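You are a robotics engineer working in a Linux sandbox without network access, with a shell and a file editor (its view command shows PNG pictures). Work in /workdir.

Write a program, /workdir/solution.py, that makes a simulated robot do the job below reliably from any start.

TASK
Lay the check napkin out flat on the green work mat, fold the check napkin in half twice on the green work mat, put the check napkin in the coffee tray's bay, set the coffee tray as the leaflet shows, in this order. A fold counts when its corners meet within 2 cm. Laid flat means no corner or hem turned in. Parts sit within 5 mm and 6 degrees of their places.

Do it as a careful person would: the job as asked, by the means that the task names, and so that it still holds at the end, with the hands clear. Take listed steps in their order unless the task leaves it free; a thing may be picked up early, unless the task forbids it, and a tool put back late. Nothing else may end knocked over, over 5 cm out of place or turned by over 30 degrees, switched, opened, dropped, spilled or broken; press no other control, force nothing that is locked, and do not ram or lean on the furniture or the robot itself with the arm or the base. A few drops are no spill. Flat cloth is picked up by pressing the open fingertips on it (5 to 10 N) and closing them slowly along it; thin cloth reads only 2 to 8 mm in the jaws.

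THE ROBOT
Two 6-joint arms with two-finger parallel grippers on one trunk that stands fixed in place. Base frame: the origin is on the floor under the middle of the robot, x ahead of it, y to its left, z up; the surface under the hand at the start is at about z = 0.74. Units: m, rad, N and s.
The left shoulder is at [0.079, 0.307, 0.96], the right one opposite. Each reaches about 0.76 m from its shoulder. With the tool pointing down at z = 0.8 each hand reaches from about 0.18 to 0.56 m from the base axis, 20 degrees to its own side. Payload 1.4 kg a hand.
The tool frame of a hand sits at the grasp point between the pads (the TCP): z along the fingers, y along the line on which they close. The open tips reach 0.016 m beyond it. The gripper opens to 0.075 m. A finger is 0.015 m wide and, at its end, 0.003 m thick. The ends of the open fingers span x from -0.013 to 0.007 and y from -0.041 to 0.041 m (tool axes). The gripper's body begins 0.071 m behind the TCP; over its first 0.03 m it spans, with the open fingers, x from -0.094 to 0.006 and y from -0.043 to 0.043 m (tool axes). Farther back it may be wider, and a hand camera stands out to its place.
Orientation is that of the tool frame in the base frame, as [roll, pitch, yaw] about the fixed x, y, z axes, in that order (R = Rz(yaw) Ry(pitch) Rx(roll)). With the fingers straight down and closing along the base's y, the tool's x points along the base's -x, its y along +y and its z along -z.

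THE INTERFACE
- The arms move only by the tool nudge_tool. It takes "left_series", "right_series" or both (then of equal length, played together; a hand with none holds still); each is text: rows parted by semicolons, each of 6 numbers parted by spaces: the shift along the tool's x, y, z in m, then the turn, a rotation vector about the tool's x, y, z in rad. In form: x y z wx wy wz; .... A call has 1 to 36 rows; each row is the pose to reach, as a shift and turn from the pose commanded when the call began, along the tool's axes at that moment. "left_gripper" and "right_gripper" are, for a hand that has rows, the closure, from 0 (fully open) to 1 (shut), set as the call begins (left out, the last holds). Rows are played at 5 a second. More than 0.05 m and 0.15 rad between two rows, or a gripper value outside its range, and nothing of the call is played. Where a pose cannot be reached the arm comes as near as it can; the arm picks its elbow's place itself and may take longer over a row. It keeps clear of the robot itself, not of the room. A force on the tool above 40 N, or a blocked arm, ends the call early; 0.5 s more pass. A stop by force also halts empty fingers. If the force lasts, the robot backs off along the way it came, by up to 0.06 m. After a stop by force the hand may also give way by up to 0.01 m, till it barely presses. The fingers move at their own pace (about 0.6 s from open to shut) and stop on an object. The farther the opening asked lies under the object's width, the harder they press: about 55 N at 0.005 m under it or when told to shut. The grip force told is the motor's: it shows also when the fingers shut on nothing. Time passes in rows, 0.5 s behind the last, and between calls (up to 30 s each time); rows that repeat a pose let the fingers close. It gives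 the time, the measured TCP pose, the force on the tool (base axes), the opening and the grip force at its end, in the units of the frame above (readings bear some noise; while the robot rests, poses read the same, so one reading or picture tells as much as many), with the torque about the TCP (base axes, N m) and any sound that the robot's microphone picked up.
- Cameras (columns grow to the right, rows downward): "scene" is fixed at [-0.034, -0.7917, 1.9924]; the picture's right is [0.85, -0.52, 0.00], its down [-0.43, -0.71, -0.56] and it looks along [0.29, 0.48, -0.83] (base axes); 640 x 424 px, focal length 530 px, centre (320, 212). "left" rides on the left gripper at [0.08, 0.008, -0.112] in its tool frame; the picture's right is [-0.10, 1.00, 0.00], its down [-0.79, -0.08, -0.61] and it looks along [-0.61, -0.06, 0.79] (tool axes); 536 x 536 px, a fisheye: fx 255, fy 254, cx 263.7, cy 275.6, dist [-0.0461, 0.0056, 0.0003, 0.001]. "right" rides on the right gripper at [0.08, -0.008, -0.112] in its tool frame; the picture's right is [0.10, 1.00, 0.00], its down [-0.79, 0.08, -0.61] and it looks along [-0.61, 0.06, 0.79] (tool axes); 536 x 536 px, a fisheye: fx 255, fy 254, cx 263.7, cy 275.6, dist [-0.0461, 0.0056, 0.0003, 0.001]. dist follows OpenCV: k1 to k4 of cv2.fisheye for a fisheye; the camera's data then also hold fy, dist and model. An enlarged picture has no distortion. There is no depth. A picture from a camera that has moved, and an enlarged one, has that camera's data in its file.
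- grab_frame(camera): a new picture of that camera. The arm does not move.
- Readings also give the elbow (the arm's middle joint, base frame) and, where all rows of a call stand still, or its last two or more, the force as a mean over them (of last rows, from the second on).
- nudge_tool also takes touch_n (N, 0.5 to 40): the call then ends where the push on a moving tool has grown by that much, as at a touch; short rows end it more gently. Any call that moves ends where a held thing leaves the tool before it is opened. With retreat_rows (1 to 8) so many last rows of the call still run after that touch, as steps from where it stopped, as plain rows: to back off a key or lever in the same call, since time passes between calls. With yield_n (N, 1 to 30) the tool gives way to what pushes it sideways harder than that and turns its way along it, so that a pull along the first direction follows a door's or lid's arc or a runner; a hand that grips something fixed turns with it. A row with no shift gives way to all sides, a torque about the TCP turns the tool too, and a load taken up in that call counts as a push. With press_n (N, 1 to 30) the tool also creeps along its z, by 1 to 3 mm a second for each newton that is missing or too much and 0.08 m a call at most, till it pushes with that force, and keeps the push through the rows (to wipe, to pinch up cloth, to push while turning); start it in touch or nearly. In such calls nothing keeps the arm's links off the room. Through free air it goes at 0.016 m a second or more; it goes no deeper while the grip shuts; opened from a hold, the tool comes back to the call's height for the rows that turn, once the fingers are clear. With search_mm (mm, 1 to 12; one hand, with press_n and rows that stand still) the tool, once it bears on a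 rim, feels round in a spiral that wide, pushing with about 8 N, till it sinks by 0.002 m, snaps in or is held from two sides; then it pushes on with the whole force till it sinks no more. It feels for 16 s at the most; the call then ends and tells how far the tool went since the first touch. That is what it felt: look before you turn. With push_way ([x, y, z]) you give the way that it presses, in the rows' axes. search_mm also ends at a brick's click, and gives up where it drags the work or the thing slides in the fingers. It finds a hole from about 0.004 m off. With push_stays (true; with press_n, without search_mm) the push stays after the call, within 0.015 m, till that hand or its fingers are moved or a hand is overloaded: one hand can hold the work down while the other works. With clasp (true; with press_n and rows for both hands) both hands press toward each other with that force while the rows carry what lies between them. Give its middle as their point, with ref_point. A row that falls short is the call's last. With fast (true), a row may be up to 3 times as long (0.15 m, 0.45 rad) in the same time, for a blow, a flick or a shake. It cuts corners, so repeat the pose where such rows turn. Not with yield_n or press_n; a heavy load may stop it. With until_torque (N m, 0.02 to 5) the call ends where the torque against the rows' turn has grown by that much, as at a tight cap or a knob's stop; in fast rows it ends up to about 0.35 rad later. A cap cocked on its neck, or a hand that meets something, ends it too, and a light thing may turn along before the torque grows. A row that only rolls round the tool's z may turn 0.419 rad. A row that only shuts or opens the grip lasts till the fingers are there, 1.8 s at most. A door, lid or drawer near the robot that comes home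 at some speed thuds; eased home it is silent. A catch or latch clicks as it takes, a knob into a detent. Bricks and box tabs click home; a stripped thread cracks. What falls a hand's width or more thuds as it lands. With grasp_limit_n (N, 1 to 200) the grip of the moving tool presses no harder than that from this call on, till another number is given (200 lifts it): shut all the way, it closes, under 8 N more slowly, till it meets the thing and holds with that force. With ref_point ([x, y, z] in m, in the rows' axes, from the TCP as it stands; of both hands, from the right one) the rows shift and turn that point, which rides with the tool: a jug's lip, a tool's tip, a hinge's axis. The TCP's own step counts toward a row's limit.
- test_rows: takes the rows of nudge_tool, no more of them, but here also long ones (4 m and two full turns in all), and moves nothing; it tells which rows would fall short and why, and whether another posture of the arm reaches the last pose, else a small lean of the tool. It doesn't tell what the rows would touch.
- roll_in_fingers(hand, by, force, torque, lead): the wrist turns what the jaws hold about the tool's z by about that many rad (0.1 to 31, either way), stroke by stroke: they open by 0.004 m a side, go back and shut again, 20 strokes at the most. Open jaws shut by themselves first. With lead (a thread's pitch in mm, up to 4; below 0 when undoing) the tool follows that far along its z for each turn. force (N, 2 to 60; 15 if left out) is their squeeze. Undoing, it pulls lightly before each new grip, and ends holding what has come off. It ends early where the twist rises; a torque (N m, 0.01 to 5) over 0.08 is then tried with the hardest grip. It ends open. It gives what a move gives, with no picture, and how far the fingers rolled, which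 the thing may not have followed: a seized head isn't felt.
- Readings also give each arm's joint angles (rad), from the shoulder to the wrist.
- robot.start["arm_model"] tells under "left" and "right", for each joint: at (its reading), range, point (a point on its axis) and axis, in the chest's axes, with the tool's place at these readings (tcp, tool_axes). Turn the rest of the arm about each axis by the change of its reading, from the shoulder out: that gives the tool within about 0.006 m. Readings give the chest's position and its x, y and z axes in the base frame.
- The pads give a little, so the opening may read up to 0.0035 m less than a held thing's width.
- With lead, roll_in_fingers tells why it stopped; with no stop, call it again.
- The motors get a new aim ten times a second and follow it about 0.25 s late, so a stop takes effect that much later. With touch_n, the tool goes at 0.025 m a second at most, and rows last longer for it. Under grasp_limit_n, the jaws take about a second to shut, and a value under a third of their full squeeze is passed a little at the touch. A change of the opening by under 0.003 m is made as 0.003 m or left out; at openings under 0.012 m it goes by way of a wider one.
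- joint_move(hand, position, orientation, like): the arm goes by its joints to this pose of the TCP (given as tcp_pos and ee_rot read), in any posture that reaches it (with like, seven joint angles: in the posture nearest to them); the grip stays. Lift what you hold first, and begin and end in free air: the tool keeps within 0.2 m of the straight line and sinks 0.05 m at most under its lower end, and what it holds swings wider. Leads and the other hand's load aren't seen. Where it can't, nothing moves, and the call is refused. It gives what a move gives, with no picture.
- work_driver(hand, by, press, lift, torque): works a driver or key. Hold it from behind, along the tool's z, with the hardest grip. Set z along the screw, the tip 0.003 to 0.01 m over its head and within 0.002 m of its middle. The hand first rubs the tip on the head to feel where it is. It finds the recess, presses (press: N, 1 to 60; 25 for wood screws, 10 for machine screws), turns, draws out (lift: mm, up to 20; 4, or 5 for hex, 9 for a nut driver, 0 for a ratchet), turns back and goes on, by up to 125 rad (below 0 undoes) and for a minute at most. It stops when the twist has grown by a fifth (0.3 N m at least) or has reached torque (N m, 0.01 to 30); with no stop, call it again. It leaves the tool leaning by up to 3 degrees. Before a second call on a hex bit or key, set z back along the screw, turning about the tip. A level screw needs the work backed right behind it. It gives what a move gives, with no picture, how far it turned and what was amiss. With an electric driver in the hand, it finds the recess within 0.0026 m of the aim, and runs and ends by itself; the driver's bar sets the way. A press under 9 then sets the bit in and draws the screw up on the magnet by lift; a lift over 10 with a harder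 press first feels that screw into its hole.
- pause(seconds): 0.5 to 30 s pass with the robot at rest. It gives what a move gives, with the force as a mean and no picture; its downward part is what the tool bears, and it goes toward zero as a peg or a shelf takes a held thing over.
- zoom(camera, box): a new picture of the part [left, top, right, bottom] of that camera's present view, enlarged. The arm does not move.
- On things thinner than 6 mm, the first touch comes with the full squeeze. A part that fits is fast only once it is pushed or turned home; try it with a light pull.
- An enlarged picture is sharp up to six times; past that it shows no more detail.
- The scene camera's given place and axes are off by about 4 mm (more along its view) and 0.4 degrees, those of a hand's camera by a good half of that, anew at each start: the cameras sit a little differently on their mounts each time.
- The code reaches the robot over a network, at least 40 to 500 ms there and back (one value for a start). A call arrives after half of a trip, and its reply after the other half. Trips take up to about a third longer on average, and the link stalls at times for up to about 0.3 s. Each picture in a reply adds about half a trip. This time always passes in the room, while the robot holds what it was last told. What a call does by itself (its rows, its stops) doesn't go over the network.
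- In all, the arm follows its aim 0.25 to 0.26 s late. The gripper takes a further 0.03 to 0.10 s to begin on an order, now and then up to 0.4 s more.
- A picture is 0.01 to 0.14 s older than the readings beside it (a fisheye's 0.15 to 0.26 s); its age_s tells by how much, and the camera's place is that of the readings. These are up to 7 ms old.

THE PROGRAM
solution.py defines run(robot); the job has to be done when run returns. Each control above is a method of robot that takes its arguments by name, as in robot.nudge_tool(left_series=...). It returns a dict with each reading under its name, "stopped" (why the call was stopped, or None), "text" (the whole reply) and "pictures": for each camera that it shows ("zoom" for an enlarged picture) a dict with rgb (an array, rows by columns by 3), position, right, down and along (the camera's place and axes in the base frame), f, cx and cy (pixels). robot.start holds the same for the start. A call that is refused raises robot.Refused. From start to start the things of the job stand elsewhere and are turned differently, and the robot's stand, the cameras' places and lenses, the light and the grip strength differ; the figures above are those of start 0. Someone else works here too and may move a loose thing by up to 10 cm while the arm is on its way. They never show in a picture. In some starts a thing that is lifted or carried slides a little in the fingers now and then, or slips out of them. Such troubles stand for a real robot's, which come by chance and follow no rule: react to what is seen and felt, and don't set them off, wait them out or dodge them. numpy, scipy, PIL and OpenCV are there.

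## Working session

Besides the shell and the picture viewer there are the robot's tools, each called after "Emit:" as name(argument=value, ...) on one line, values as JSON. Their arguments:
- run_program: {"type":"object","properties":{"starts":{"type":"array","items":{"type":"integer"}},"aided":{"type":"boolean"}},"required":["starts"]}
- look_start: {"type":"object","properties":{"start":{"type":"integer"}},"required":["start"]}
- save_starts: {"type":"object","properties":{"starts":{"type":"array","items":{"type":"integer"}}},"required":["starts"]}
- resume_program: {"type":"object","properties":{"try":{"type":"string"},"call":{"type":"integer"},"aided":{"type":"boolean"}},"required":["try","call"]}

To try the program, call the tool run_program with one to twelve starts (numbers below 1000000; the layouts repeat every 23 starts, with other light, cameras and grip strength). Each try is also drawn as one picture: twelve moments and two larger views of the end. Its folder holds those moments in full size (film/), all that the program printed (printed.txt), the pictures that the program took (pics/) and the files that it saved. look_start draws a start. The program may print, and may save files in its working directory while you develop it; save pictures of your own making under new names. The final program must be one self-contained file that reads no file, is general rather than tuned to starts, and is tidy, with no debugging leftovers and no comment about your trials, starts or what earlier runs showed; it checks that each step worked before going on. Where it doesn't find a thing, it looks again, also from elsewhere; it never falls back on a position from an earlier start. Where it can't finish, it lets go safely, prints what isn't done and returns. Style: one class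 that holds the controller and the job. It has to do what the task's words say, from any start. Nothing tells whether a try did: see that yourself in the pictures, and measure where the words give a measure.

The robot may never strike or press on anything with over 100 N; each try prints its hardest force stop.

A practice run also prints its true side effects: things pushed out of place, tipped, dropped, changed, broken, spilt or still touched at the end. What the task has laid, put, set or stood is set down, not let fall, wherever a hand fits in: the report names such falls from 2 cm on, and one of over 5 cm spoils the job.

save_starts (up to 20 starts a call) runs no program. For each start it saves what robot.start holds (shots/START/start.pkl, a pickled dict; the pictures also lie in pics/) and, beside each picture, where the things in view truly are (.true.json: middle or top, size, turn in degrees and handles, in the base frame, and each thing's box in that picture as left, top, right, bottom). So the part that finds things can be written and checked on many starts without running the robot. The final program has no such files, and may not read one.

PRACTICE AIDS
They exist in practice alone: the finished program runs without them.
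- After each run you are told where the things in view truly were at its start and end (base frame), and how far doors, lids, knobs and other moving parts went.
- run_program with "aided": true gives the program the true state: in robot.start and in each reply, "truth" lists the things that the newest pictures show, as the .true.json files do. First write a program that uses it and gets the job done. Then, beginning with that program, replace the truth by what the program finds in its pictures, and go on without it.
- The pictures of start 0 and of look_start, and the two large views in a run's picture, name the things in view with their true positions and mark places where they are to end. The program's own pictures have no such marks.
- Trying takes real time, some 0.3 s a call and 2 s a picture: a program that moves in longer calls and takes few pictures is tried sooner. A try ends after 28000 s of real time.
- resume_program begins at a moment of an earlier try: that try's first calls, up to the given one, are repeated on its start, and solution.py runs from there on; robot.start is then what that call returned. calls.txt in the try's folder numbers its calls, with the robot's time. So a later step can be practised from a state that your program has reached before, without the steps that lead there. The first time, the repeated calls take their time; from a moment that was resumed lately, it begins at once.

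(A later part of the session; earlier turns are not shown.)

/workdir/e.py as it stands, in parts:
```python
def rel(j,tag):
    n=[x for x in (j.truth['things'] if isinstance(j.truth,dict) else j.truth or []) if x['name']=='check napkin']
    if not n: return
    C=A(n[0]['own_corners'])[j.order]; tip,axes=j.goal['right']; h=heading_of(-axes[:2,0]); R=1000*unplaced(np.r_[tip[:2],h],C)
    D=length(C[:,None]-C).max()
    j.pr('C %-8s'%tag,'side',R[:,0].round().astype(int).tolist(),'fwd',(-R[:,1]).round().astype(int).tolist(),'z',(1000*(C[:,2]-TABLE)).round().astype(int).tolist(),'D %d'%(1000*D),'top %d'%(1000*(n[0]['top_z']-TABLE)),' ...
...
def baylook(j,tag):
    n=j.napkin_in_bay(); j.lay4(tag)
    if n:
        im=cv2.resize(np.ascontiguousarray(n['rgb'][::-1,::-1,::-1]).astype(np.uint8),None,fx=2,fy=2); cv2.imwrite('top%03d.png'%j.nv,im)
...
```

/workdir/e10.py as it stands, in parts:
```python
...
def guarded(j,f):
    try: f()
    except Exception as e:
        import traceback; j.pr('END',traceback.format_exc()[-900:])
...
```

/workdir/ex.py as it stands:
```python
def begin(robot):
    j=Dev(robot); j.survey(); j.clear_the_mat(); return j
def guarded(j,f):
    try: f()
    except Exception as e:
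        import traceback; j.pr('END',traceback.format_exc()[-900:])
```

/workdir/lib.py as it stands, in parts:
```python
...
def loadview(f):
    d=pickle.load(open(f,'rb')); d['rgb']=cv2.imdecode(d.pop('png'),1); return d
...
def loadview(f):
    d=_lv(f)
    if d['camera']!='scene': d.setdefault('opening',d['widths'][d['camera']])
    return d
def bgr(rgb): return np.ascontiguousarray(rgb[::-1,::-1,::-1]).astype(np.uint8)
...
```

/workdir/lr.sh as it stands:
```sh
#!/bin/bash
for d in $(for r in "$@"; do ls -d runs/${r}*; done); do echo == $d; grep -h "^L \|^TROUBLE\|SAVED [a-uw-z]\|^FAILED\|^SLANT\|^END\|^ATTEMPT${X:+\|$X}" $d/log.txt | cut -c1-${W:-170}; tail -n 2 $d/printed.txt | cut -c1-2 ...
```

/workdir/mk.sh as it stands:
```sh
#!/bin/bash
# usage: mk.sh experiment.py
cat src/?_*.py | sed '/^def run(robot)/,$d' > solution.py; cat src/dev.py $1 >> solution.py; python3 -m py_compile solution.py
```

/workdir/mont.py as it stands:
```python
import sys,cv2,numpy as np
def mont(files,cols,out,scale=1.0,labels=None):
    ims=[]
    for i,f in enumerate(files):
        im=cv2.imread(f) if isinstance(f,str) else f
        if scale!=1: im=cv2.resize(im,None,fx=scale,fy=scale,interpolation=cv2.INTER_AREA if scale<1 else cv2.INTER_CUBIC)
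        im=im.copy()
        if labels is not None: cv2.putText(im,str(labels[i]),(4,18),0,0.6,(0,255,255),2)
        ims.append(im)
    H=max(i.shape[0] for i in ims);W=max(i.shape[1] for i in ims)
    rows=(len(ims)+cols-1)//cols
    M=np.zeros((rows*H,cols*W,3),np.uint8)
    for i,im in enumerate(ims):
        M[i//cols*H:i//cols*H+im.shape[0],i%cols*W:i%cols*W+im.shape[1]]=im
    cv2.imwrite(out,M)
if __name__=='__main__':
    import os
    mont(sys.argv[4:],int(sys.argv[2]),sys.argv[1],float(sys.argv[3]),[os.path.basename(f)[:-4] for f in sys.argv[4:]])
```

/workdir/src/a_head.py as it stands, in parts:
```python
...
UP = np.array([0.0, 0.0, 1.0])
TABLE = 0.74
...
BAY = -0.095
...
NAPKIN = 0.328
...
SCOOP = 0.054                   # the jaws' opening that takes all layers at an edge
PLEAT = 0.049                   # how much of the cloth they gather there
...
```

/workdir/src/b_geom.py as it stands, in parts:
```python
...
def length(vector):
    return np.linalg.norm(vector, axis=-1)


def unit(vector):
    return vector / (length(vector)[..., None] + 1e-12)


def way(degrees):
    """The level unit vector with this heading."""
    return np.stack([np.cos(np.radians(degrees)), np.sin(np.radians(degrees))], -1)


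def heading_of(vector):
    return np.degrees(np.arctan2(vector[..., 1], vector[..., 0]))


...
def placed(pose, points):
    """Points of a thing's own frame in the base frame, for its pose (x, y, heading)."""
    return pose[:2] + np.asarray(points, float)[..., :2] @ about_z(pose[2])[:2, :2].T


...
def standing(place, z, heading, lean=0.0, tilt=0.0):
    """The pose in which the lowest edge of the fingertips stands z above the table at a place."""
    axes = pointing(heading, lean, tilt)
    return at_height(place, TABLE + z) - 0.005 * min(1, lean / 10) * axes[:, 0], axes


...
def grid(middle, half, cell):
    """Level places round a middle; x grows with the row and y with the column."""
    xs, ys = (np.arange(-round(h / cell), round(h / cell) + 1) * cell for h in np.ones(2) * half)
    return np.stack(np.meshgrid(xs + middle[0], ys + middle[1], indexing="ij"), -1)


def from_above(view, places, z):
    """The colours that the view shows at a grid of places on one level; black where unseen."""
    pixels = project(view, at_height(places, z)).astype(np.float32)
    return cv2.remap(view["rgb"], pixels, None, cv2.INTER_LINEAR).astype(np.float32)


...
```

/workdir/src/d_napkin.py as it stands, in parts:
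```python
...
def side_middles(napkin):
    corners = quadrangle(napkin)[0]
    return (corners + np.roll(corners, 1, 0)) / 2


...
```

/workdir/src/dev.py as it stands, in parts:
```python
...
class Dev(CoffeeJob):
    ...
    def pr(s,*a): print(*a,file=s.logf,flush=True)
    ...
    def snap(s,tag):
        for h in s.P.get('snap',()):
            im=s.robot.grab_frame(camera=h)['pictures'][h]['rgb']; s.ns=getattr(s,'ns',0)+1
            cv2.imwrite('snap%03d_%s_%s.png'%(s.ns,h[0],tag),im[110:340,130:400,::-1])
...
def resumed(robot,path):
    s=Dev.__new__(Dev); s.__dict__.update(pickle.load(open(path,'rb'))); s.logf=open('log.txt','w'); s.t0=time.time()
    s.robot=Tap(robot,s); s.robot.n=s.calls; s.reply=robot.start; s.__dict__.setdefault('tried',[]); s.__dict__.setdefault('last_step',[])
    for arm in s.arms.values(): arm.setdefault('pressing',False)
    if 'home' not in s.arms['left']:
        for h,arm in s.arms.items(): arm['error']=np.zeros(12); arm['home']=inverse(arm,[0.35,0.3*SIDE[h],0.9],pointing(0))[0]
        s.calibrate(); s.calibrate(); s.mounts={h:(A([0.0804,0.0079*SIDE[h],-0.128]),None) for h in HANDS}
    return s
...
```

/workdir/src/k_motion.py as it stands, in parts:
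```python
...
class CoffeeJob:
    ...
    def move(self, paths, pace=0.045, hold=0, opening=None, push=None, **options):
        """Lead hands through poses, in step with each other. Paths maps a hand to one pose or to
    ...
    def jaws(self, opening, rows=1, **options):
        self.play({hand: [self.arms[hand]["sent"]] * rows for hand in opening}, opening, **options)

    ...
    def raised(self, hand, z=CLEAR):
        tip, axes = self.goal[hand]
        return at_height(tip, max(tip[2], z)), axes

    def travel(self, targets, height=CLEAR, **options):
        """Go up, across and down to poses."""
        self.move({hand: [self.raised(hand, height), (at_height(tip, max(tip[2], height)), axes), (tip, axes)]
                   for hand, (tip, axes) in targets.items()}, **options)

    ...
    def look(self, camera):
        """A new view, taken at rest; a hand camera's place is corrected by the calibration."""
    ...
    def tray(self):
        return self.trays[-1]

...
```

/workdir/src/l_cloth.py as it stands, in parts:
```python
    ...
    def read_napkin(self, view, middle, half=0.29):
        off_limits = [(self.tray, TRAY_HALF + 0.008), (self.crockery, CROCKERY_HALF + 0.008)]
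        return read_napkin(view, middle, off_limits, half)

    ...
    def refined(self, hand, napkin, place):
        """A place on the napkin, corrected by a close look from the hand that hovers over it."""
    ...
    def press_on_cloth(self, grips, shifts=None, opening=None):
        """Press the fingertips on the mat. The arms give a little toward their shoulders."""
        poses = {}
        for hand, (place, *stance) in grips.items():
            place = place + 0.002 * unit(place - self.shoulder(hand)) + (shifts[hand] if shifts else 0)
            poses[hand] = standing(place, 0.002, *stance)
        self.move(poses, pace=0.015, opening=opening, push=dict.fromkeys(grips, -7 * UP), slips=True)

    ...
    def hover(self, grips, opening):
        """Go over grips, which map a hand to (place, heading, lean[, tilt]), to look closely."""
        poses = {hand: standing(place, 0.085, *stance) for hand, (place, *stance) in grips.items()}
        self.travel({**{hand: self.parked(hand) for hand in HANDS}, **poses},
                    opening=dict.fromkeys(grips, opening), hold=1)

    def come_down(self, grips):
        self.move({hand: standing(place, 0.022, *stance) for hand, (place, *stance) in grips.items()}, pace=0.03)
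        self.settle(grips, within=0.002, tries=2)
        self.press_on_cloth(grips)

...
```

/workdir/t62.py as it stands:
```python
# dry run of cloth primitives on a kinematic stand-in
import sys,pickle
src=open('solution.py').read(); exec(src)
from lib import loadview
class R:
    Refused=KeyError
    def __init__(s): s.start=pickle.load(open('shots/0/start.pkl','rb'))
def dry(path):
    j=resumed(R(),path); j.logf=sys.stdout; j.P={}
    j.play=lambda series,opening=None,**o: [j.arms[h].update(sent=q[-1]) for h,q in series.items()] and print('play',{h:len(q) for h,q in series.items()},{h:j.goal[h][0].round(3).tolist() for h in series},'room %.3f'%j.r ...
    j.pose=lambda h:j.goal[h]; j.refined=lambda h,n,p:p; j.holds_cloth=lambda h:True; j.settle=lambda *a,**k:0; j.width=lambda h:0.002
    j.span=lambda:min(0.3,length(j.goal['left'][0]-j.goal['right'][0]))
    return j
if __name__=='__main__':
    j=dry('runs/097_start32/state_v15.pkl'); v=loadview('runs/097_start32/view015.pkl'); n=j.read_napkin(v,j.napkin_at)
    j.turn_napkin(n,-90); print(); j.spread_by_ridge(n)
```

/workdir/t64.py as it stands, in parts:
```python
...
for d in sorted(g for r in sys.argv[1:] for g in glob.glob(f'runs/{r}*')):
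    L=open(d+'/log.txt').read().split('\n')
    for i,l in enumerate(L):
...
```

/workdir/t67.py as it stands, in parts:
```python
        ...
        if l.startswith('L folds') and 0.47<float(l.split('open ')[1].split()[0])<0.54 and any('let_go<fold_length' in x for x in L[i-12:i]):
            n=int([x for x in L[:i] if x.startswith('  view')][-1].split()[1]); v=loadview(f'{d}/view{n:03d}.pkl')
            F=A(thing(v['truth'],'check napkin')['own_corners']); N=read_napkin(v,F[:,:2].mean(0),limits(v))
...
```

View /workdir/v/a.png

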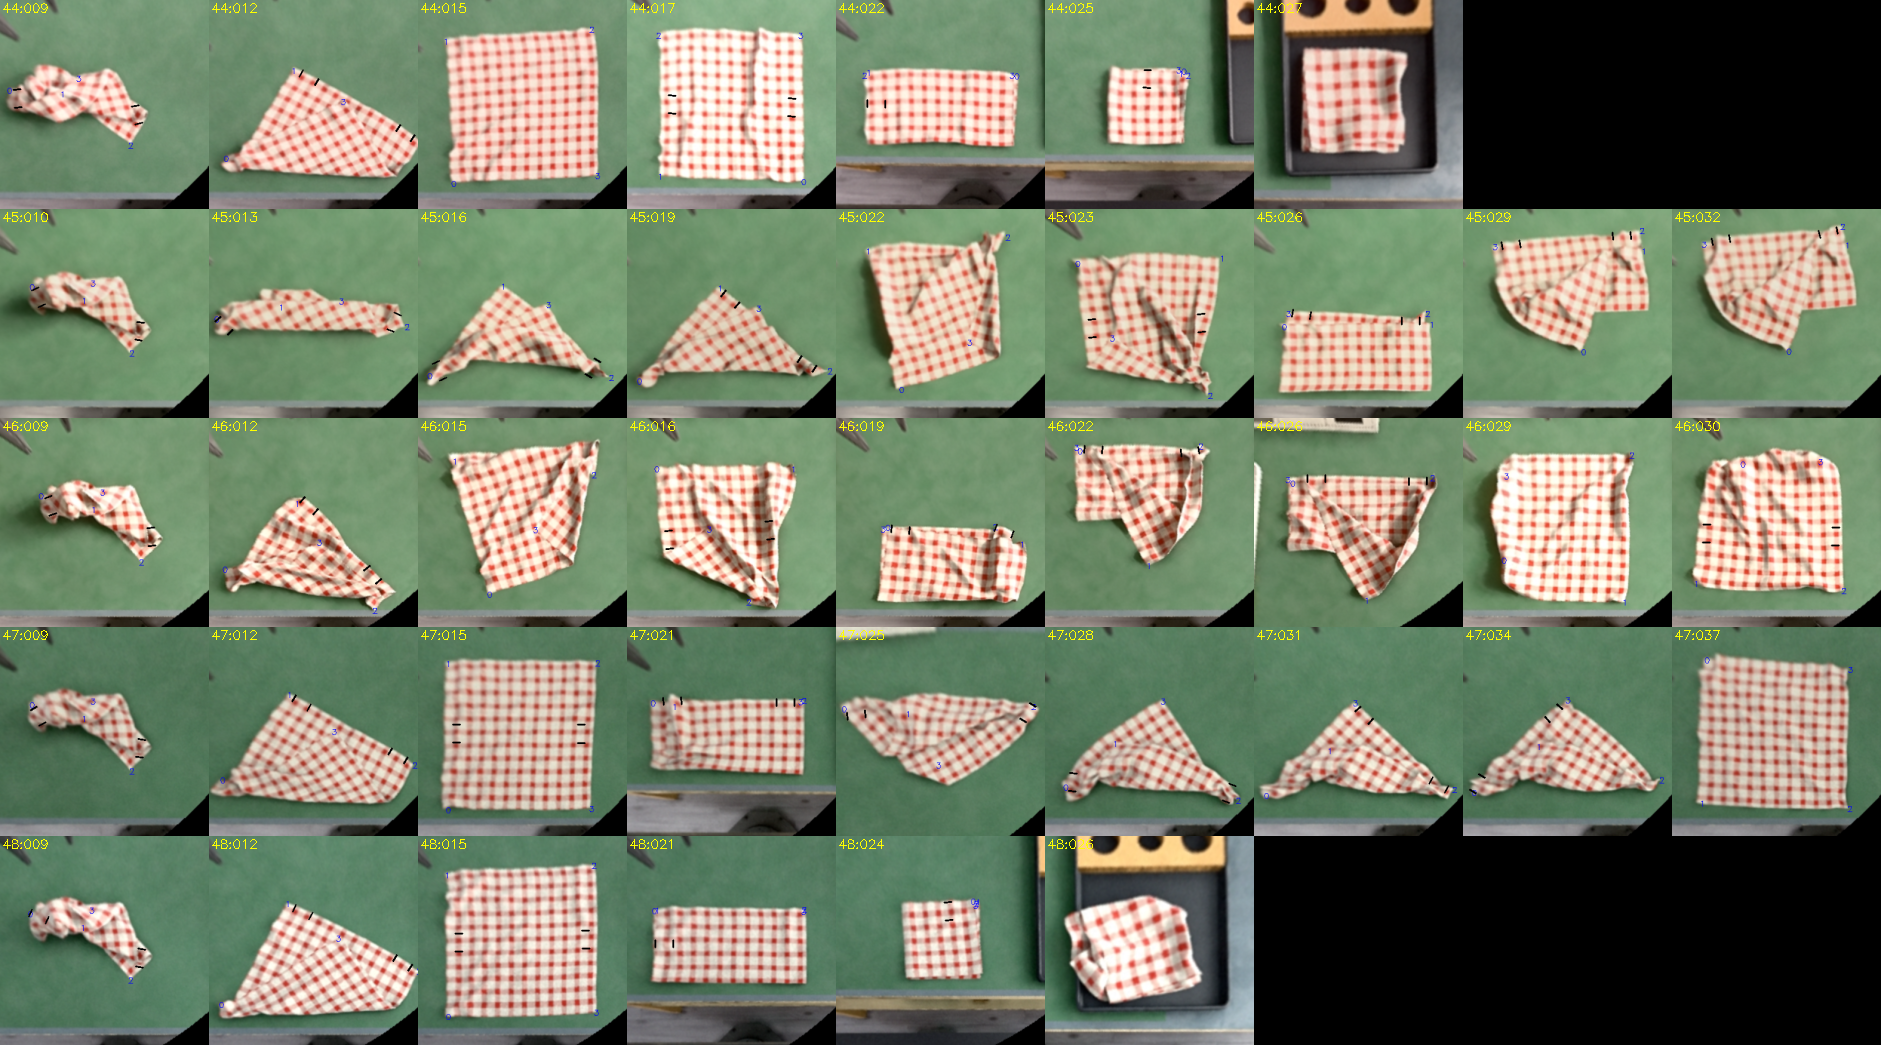

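```bash
cd /workdir; for d in runs/097_start36 runs/100* runs/101*; do echo $d $(grep -h "^W " $d/log.txt | tr -d ' W' | tr '\n' ' '); done; cat > t65.py <<'E'
from lib import *
ims=[]
for d in sorted(glob.glob('runs/'+sys.argv[1]+'*')) if (sys:=__import__('sys')) else 0:
  L=open(d+'/log.txt').read().split('\n')
  for i,l in enumerate(L):
    if not l.startswith('MISS') or any(x.startswith(l[:9]) for x in L[i+1:i+9]): continue
    n=int([x for x in L[:i] if x.startswith('  view')][-1].split()[1])
    v=loadview(f'{d}/view{n:03d}.pkl'); tip,axes=v['hand']; K=0.0004
    P=grid(tip[:2],0.06,K); im=bgr(from_above(v,P,tip[2]))
    px=lambda p:tuple(int(x) for x in np.rint(((P[-1,-1]-p[:2])[::-1]/K)))
    for s in(-1,1): cv2.circle(im,px(tip+axes@[.007,s*(v['opening']/2+.0015),0]),2,(255,255,0),-1)
    cv2.line(im,px(tip-axes[:,0]*.03),px(tip+axes[:,0]*.05),(0,255,0),1)
    cv2.putText(im,d[-2:]+l[4:22],(3,14),0,.5,(255,0,0),1); ims.append(im)
cv2.imwrite('v/a.png',np.vstack([np.hstack(ims[0::2]),np.hstack(ims[1::2])]))
E
python3 t65.py 101; grep -n "MISS" -B3 -A22 runs/101_start47/log.txt | tail -n 28 | cut -c1-170
```

```text
runs/097_start36 [0.0021,0.0021] [0.0019] [0.0019] [0.0019,0.0019] [0.0023] [0.0042]
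runs/100_start39 [0.0019,0.0014] [0.0022,0.0014] [0.0021] [0.0018] [0.0019,0.0018] [0.0019] [0.0018] [0.0018,0.0018] [0.0024] [0.005]
runs/100_start40 [0.0022,0.0022] [0.0017] [0.0021] [0.0017,0.0018] [0.0016] [0.0018] [0.0017,0.002] [0.0018] [0.0018] [0.0017,0.0018] [0.0017] [0.0018] [0.0017,0.0018] [0.0016] [0.002] [0.0017,0.0018]
runs/100_start41 [0.0016,0.002] [0.002] [0.002] [0.002,0.002] [0.0016] [0.0016] [0.002,0.002] [0.0023] [0.0027]
runs/100_start42 [0.002,0.0018] [0.0018] [0.0018] [0.0017,0.0018] [0.0017] [0.0018] [0.0018,0.0018] [0.0023] [0.0059]
runs/100_start43 [0.0015,0.002] [0.0018] [0.0018] [0.0018,0.002] [0.0015] [0.0015] [0.0018,0.0018] [0.0024] [0.0051]
runs/101_start44 [0.0024,0.002] [0.0016] [0.0018] [0.0018,0.0016] [0.0022] [0.0034]
runs/101_start45 [0.002,0.002] [0.0023,0.002] [0.0023,0.0025] [0.0016] [0.0022] [0.0018,0.0016] [0.0018] [0.0022] [0.0016] [0.0] [0.002] [0.0018]
runs/101_start46 [0.0027,0.0022] [0.0019] [0.0019] [0.002,0.0017] [0.002] [0.002] [0.002] [0.0014] [0.0017] [0.0015] [0.0017,0.0019]
runs/101_start47 [0.0018,0.0018] [0.0018] [0.0021] [0.0016,0.0016] [0.0018] [0.0016] [0.0018,0.0021] [0.0021,0.0021] [0.0018] [0.0] [0.0018] [0.0018]
runs/101_start48 [0.0018,0.002] [0.0018] [0.0018] [0.0018,0.0018] [0.0025] [0.0032]
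177-  view 19 left refined
178-SHIFT left [-0.0046 -0.0069] 0.93403417
179:MISS left [-1.5 -0. ] [0.06, 0.11, 0.01] 0.0338
180-  view 20 right refined
181-SHIFT right [-0.0008 -0.004 ] 0.9580607
182:MISS right [-0.4 -0. ] [-0.05, -0.02, 0.01] 0.0335
183-  jaws<pinch c119 t 156.8 385 l [0.453 0.137 0.742] err [ 0.  0. -1.] F [-0.8, -0.2, 10.1] w 0.0018 29.3
184-  jaws<pinch c119 t 156.8 385 r [ 0.458 -0.132  0.743] err [-1. -1.  0.] F [-0.1, -0.1, 9.0] w 0.0018 29.1
185-  jaws<pinch c120 t 158.1 389 l [0.453 0.137 0.742] err [ 0.  0. -1.] F [-0.1, -0.4, 10.1] w 0.0016 58.3
186-  jaws<pinch c120 t 158.1 389 r [ 0.457 -0.132  0.743] err [-1. -1.  0.] F [-1.5, 0.9, 8.8] w 0.0016 58.1
187-  pinch<pinch c121 t 158.9 392 l [0.45  0.135 0.746] err [-2. -2. -6.] F [1.1, -1.3, -1.1] w 0.0016 58.0
188-  pinch<pinch c121 t 158.9 392 r [ 0.455 -0.132  0.746] err [-3. -1. -6.] F [0.3, 0.6, -0.2] w 0.0016 58.3
189-W [0.0016, 0.0016]
190-  fold_lengthwise<fold1 c122 t 161.1 399 l [0.455 0.136 0.943] err [-0. -0. -2.] F [-1.6, 1.5, -1.8] w 0.0016 58.3
191-  fold_lengthwise<fold1 c122 t 161.1 399 r [ 0.456 -0.131  0.948] err [1. 0. 3.] F [-0.5, 0.0, -0.5] w 0.0016 58.3
192-SPAN 0.267758421673976 0.2673854875110844
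193-NAP hang [[0.449, 0.172, 0.788], [0.46, 0.126, 0.804], [0.447, -0.156, 0.793], [0.442, -0.152, 0.792]] 0.13 0.958
194-  lay<fold_lengthwise c123 t 163.2 406 l [0.559 0.072 0.929] err [-1.  0. -1.] F [0.6, -0.2, 1.1] w 0.0016 57.8
195-  lay<fold_lengthwise c123 t 163.2 406 r [ 0.561 -0.195  0.928] err [ 1.  1. -2.] F [-3.6, 0.2, -0.9] w 0.0016 57.6
196-  lay<fold_lengthwise c124 t 166.6 418 l [0.307 0.067 0.748] err [ 2. -5.  2.] F [0.0, 0.1, 1.3] w 0.0016 57.7
197-  lay<fold_lengthwise c124 t 166.6 418 r [ 0.304 -0.196  0.747] err [-1.  0.  1.] F [0.5, -0.5, 1.4] w 0.0016 57.8
198-  jaws<let_go c125 t 167.6 422 l [0.307 0.068 0.748] err [ 2. -4.  2.] F [0.5, -0.4, 1.2] w 0.0195 0.1
199-  jaws<let_go c125 t 167.6 422 r [ 0.305 -0.196  0.747] err [ 0. -0.  1.] F [-2.4, -0.1, 3.7] w 0.0195 0.0
200-  let_go<fold_lengthwise c126 t 168.8 425 l [0.304 0.073 0.856] err [-1.  1.  1.] F [-0.3, 1.2, -1.4] w 0.0195 0.0
201-  let_go<fold_lengthwise c126 t 168.8 425 r [ 0.304 -0.196  0.855] err [-1.  0.  0.] F [0.2, -0.7, -2.0] w 0.0195 0.1
202-  find_napkin<find_napkin c127 t 173.2 428 l [0.255 0.437 0.967] err [-2. -0. -3.] F [-0.7, -1.2, -1.7] w 0.0195 0.0
203-  find_napkin<find_napkin c127 t 173.2 428 r [ 0.29  -0.134  1.038] err [ 0. -1. -2.] F [-1.7, -1.1, -1.7] w 0.0195 0.1
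204-  view 21 right find_napkin
```

View /workdir/v/a.png

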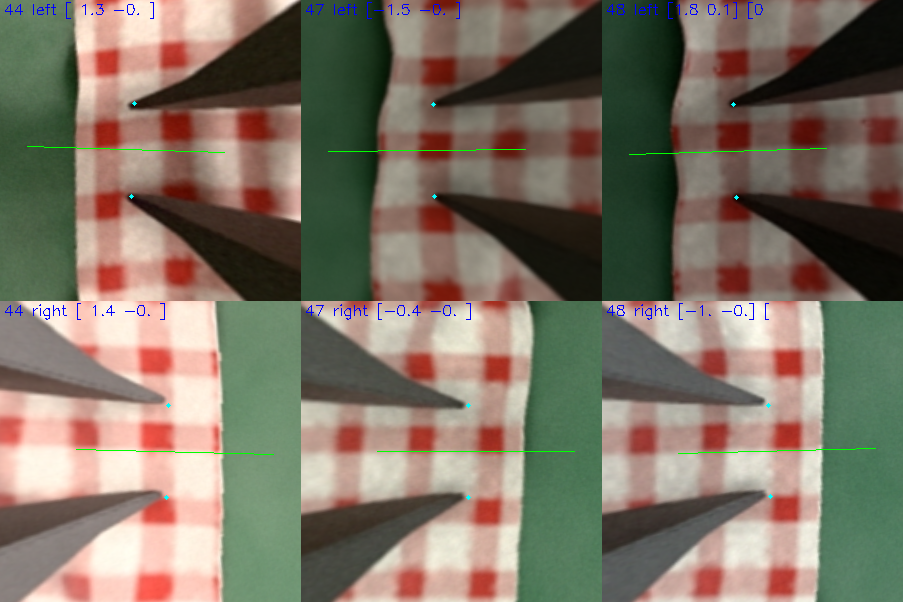

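```bash
cd /workdir; grep -n "TROUBLE" -B6 -A8 runs/101_start45/log.txt | cut -c1-170 | head -24; grep -h "^SPAN" runs/101_start4[4678]/log.txt | cut -c1-32 | tr '\n' ' '; grep -h "SAVED v24" runs/101_start48/log.txt;  grep -h "SAVED v25" runs/101_start44/log.txt; grep -h "SAVED v27" runs/100_start42/log.txt
cat > e_carry2.py <<'E'
def scoop2(j,napkin,edge,inward,heading,drop):
    hand='right'; sg=inward@way(heading+90); tilt=lambda w:sg*np.degrees(np.arcsin(drop/max(w,0.03)))
    aim=edge+(PLEAT-SCOOP/2)*inward
    j.hover({hand:(aim,heading,0,tilt(SCOOP))},SCOOP); rel(j,'before')
    place=j.refined(hand,napkin,aim); j.come_down({hand:(place,heading,0,tilt(SCOOP))}); j.snap('press')
    for w in np.linspace(SCOOP,0,5)[1:]:
        j.press_on_cloth({hand:(place+(SCOOP-w)/2*inward,heading,0,tilt(w+SCOOP/8))}); j.jaws({hand:w},grasp_limit_n=30,slips=True); j.snap('w')
        j.pr('M',w,j.reply['right_moment'],j.reply['right_contact_force'])
    j.jaws({hand:0},grasp_limit_n=200,slips=True)
    j.move({hand:j.raised(hand,TABLE+0.012)},pace=0.01,slips=True)
    return j.goal[hand][0][:2]
def carry2(j,napkin):
    P=j.P; z=P.get('z',0.06); hand='right'
    folds, hems = sorted(side_middles(napkin), key=lambda middle: middle[0])[::3]
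    heading = heading_of(hems - folds) + 90; inward=way(heading+90)
    grip = scoop2(j,napkin, hems, inward, heading,P.get('drop',0.0045)); rel(j,'scooped')
    j.travel({hand: standing(grip + [0.01, 0], z, heading)}, TABLE + z, pace=0.022); rel(j,'lifted')
    left = way(j.tray[2] + 90); H=j.tray[2]
    end = placed(j.tray, [BAY, 0]) - (NAPKIN / 4 - PLEAT) * left
    rim = end + 0.19 * left
    turned = grip + min(length(rim - grip) / 2, 0.1) * unit(rim - grip) + [0.03, 0]
    j.move({hand: [standing(turned, z, (heading + 2 * H) / 3),standing(rim,z,H),standing(end+(z-0.02)*left,z,H),standing(end,P.get('low',0.026),H,0,P.get('tilt',0))]},pace=0.022); rel(j,'down')
    j.jaws({hand: P.get('open',0.06)}); rel(j,'open'); j.snap('open')
    j.move({hand: standing(end,0.06,H)}); rel(j,'away'); j.snap('away')
    for what in P.get('iron',()):
        if what=='press':
            at=end-P.get('at',0.018)*left
            j.move({hand:standing(at,0.05,H)},opening={hand:0}); j.move({hand:standing(at,0.01,H)},pace=0.012,push={hand:-7*UP},slips=True); j.snap('pressed')
        if what=='plough':
            pin=end+0.012*left
            def pose(w,z): return standing(pin-w/2*left,z,H,0,-np.degrees(0.002/max(w,0.02)))
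            j.move({hand:pose(0.006,0.05)},opening={hand:0.006}); j.move({hand:pose(0.006,0.01)},pace=0.012,push={hand:-6*UP},slips=True)
            for w in np.linspace(0.006,0.07,6)[1:]: j.move({hand:pose(w,0.01)},pace=0.012,opening={hand:w},push={hand:-6*UP},slips=True)
            j.snap('ploughed')
        j.move({hand:j.raised(hand,TABLE+0.05)}); j.move({hand: standing(end,0.06,H)}); rel(j,what); j.snap(what)
def from_state(robot):
    import glob
    t=robot.start['clock']
    for d,v in STATES:
        l=[x for x in open(f'/workdir/runs/{d}/log.txt') if x.startswith(f'SAVED v{v} ')][0]
        if abs(float(l.split()[-1])-t)<3: break
    j=resumed(robot,f'/workdir/runs/{d}/state_v{v}.pkl'); j.truth=robot.start.get('truth'); j.pr('L from',d,v,t)
    return j,j.read_napkin(j.look('right'),j.napkin_at)
E
cat e_carry.py e_carry2.py > e.py; cat >> e.py <<'E'
STATES=[('101_start48',24),('101_start44',25)]
def run(robot):
    j,n=from_state(robot); j.P=dict(iron=['press','plough'],snap=['right'])
    guarded(j,lambda:(carry2(j,n),baylook(j,'bay')))
E
cat ex.py e.py > e10.py; ./mk.sh e10.py; cat > t68.py <<'E'
from t62 import *
j=dry('runs/101_start48/state_v24.pkl'); j.play=lambda series,opening=None,**o:[j.arms[h].update(sent=q[-1]) for h,q in series.items()]
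v=loadview('runs/101_start48/view024.pkl'); j.truth=v['truth']; n=j.read_napkin(v,j.napkin_at)
j.P=dict(iron=['press','plough']); carry2(j,n)
E
python3 t68.py | tail -n 3
```

```text
84-  hang<spread_by_tips c46 t 78.3 158 l [0.447 0.163 1.082] err [-1. -1. -3.] F [1.4, -1.1, 1.4] w 0.002 58.0
85-  hang<spread_by_tips c46 t 78.3 158 r [ 0.448 -0.164  1.084] err [ 0.  1. -1.] F [3.2, 1.9, 1.4] w 0.002 57.9
86-  hang<spread_by_tips c47 t 79.4 161 l [0.446 0.168 1.083] err [-1. -2. -2.] F [3.0, -1.7, 2.4] w 0.002 58.4
87-  hang<spread_by_tips c47 t 79.4 161 r [ 0.448 -0.17   1.084] err [ 0.  0. -1.] F [2.6, 1.7, 2.2] w 0.002 57.7
88-SPAN 0.34106242295687567 0.33848372081960465
89-NAP hang [[0.456, 0.19, 1.056], [0.464, 0.077, 0.889], [0.445, -0.219, 1.019], [0.465, -0.065, 0.944]] 0.15 1.106
90:TROUBLE stopped in row 10 (left hand): the arm was blocked; the commanded pose is now the measured one []
91-  lay<spread_by_tips c48 t 82.8 172 l [0.651 0.166 0.95 ] err [0. 0. 0.] F [3.5, -0.7, -0.9] w 0.002 58.0
92-  lay<spread_by_tips c48 t 82.8 172 r [ 0.657 -0.165  0.995] err [0. 0. 0.] F [1.2, 0.4, 0.5] w 0.002 58.0
93-FAILED stopped in row 10 (left hand): the arm was blocked; the commanded pose is now the measured one
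94-  attempt<release_napkin c49 t 86.4 185 l [0.454 0.163 0.779] err [ 9. -3.  9.] F [-1.0, 0.3, 1.1] w 0.002 57.8
95-  attempt<release_napkin c49 t 86.4 185 r [ 0.448 -0.164  0.769] err [-2.  1. -1.] F [0.1, 0.9, 1.5] w 0.002 58.3
96-  jaws<let_go c50 t 87.7 189 l [0.454 0.164 0.776] err [ 9. -2.  6.] F [-0.1, 0.7, 0.0] w 0.04 0.1
97-  jaws<let_go c50 t 87.7 189 r [ 0.448 -0.165  0.768] err [-2.  1. -2.] F [0.1, -1.0, 0.9] w 0.04 0.0
98-  let_go<attempt c51 t 89.1 191 l [0.455 0.164 0.867] err [10. -2. 12.] F [-0.7, 0.5, -1.1] w 0.04 0.1
SPAN 0.35080452310744326 0.34679 SPAN 0.24393778951958214 0.23630 SPAN 0.260248969614891 0.2612195 SPAN 0.32387240094845343 0.31576 SPAN 0.22577730174509172 0.21858 SPAN 0.2408619547082874 0.232697 SPAN 0.2465599751025715 0.237786 SPAN 0.2886193297330683 0.276397 SPAN 0.20233822850820596 0.19571 SPAN 0.31039009735876216 0.30318 SPAN 0.35033407273565437 0.34646 SPAN 0.2426548277229662 0.235202 SPAN 0.267758421673976 0.2673854 SPAN 0.3484472771778944 0.347086 SPAN 0.35000000000000003 0.34870 SPAN 0.35000000000000003 0.34934 SPAN 0.2324498583144102 0.222396 SPAN 0.3506819562253011 0.350952 SPAN 0.2423332938003698 0.235224 SPAN 0.2730224891895845 0.275203 SAVED v24 call 158 clock 279.3
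SAVED v25 call 155 clock 280.8
SAVED v27 call 198 clock 365.3
C away     side [53, 57, 61, 62] fwd [-295, -293, -289, -300] z [1, 2, 3, 10] D 13 top 12 w 0.002
C press    side [53, 57, 61, 62] fwd [-295, -293, -289, -300] z [1, 2, 3, 10] D 13 top 12 w 0.002
C plough   side [53, 57, 61, 62] fwd [-295, -293, -289, -300] z [1, 2, 3, 10] D 13 top 12 w 0.002
```

Emit:
resume_program(try="101_start48", call=158, aided=true)

```text
start 48: the program ran to its end; ended at 343 s after 46 calls; force stops 0; side effects: none; picture: runs/102_start48/film.png
truly, at the start (base frame, m): check napkin middle [0.481, -0.065, 0.763], its own corners [[0.52, 0.063, 0.743], [0.489, -0.054, 0.74], [0.372, -0.16, 0.741], [0.527, -0.074, 0.751]], 20% lying open; coffee tray's bay top [0.444, -0.341, 0.746], turned -85.0 degrees; coffee tray middle [0.539, -0.333, 0.75], turned -85.0 degrees; blue coffee beaker middle [0.368, 0.288, 0.771], turned -85.0 degrees; blue coffee beaker middle [0.46, 0.21, 0.771], turned -85.0 degrees; cream pourer middle [0.545, 0.218, 0.778], turned -85.0 degrees; small tumbler middle [0.538, 0.302, 0.782], turned -85.0 degrees; small tumbler middle [0.629, 0.225, 0.782], turned -85.0 degrees; yellow sugar pot middle [0.453, 0.295, 0.77], turned -85.0 degrees; sugar pot lid middle [0.375, 0.203, 0.759], turned -85.0 degrees; crockery tray middle [0.499, 0.256, 0.746], turned -85.0 degrees
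truly, at the end (base frame, m): check napkin middle [0.396, -0.491, 0.75], its own corners [[0.319, -0.567, 0.752], [0.303, -0.558, 0.747], [0.313, -0.552, 0.747], [0.312, -0.548, 0.747]], 26% lying open; green work mat top [0.52, -0.05, 0.74], turned 0.0 degrees; coffee tray's bay top [0.4, -0.521, 0.746], turned -89.0 degrees; coffee tray middle [0.495, -0.519, 0.75], turned -89.0 degrees; blue coffee beaker middle [0.368, 0.288, 0.771], turned -85.0 degrees; blue coffee beaker middle [0.46, 0.21, 0.771], turned -85.0 degrees; small tumbler middle [0.538, 0.302, 0.782], turned -85.0 degrees; small tumbler middle [0.629, 0.225, 0.782], turned -85.0 degrees; yellow sugar pot middle [0.453, 0.295, 0.77], turned -85.0 degrees; sugar pot lid middle [0.375, 0.203, 0.759], turned -85.0 degrees; crockery tray middle [0.499, 0.256, 0.746], turned -85.0 degrees
```

Emit:
resume_program(try="101_start44", call=155, aided=true)

```text
start 44: the program ran to its end; ended at 285 s after 2 calls; force stops 0; side effects: none; picture: runs/103_start44/film.png
truly, at the start (base frame, m): check napkin middle [0.48, 0.084, 0.764], its own corners [[0.519, 0.213, 0.743], [0.489, 0.096, 0.74], [0.37, -0.002, 0.747], [0.528, 0.073, 0.758]], 21% lying open; green work mat top [0.52, 0.1, 0.74], turned 0.0 degrees; coffee tray's bay top [0.413, -0.095, 0.746], turned -91.0 degrees; coffee tray middle [0.508, -0.097, 0.75], turned -91.0 degrees; blue coffee beaker middle [0.346, 0.502, 0.771], turned -87.0 degrees; blue coffee beaker middle [0.435, 0.422, 0.771], turned -87.0 degrees; cream pourer middle [0.52, 0.426, 0.778], turned -87.0 degrees; small tumbler middle [0.516, 0.511, 0.782], turned -87.0 degrees; small tumbler middle [0.605, 0.431, 0.782], turned -87.0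 degrees; yellow sugar pot middle [0.431, 0.507, 0.77], turned -87.0 degrees; sugar pot lid middle [0.351, 0.417, 0.759], turned -87.0 degrees; crockery tray middle [0.476, 0.466, 0.746], turned -87.0 degrees
truly, at the end (base frame, m): check napkin middle [0.374, -0.141, 0.743], its own corners [[0.453, -0.223, 0.741], [0.448, -0.217, 0.747], [0.443, -0.233, 0.744], [0.456, -0.211, 0.742]], 26% lying open; green work mat top [0.52, 0.1, 0.74], turned 0.0 degrees; coffee tray's bay top [0.409, -0.444, 0.746], turned -88.0 degrees; coffee tray middle [0.504, -0.441, 0.75], turned -88.0 degrees; blue coffee beaker middle [0.346, 0.502, 0.771], turned -87.0 degrees; blue coffee beaker middle [0.435, 0.422, 0.771], turned -87.0 degrees; cream pourer middle [0.52, 0.426, 0.778], turned -87.0 degrees; small tumbler middle [0.516, 0.511, 0.782], turned -87.0 degrees; small tumbler middle [0.605, 0.431, 0.782], turned -87.0 degrees; yellow sugar pot middle [0.431, 0.507, 0.77], turned -87.0 degrees; sugar pot lid middle [0.351, 0.417, 0.759], turned -87.0 degrees; crockery tray middle [0.476, 0.466, 0.746], turned -87.0 degrees
```

```bash
cd /workdir; ls -d runs/10[2-9]*; W=165 X="^C \|^M " ./lr.sh 102 103; cat snaps.py
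```

```text
runs/102_start48
runs/103_start44
== runs/102_start48
L from 101_start48 24 279.7
C before   side [-77, -79, -83, -72] fwd [8, 12, 16, 17] z [1, 2, 3, 10] D 13 top 12 w 0.054
M 0.0405 [0.06, -0.05, -0.01] [1.2, -0.1, 7.5]
M 0.027 [-0.03, 0.0, 0.03] [0.6, -1.4, 4.9]
M 0.013499999999999998 [0.03, -0.01, -0.02] [4.3, 1.5, 9.1]
M 0.0 [0.03, 0.01, 0.04] [2.0, 0.4, 6.9]
C scooped  side [-77, -76, -82, -73] fwd [20, 21, 25, 24] z [5, 6, 9, 21] D 16 top 27 w 0.003
C lifted   side [-63, -59, -61, -62] fwd [28, 31, 35, 27] z [23, 27, 27, 64] D 41 top 76 w 0.003
C down     side [-73, -68, -77, -63] fwd [8, 13, 19, 23] z [7, 7, 8, 25] D 25 top 50 w 0.003
C open     side [-80, -76, -88, -70] fwd [5, 11, 16, 25] z [7, 8, 7, 8] D 22 top 31 w 0.06
C away     side [-80, -76, -88, -70] fwd [5, 11, 16, 25] z [7, 8, 7, 8] D 22 top 31 w 0.06
C press    side [-88, -87, -97, -80] fwd [0, 4, 10, 19] z [7, 7, 7, 10] D 20 top 26 w 0.0
C plough   side [-90, -89, -99, -83] fwd [-12, -8, -3, 7] z [7, 7, 7, 12] D 20 top 30 w 0.07
L bay open 0.26 y [-9, 0, 6, 10] x [16, 0, 10, 9] z [12, 7, 7, 7] D [4, 12, 13, 17, 19, 21] top 30 hz 279 t 342.7
== runs/103_start44
L from 101_start48 24 281.1
TROUBLE an arm fell short [('right hand out of reach, approached as far as the arm can', 'row 10 (row 10: joint 4 at its end (1 is at the shoulder); short by 0.023 m
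END ght), (at_height(tip, max(tip[2], height)), axes), (tip, axes)]
import cv2,glob,sys
from mont import mont
fs=[f for d in sys.argv[2:] for p in('snap','top') for f in sorted(glob.glob(glob.glob(f'runs/{d}*')[0]+f'/{p}*.png'))]
sz=cv2.imread(fs[0]).shape[1::-1] if "snap" in fs[0] else (270,230)
import os; K=float(os.environ.get("K",.8))
def ld(f):
    im=cv2.imread(f); return cv2.resize(im[70:-70,45:-45],sz,interpolation=cv2.INTER_AREA) if '/top' in f else im
mont([cv2.resize(ld(f),None,fx=K,fy=K,interpolation=cv2.INTER_AREA) for f in fs],int(sys.argv[1]),"v/a.png",1,[f[5:8]+f.split('/')[-1][4:-4] for f in fs])
```

```bash
cd /workdir; sed -i 's/-t)<3: break/-t+0.4)<0.6: break/' e_carry2.py; K=1 python3 snaps.py 6 102
```

```text
(no output)
```

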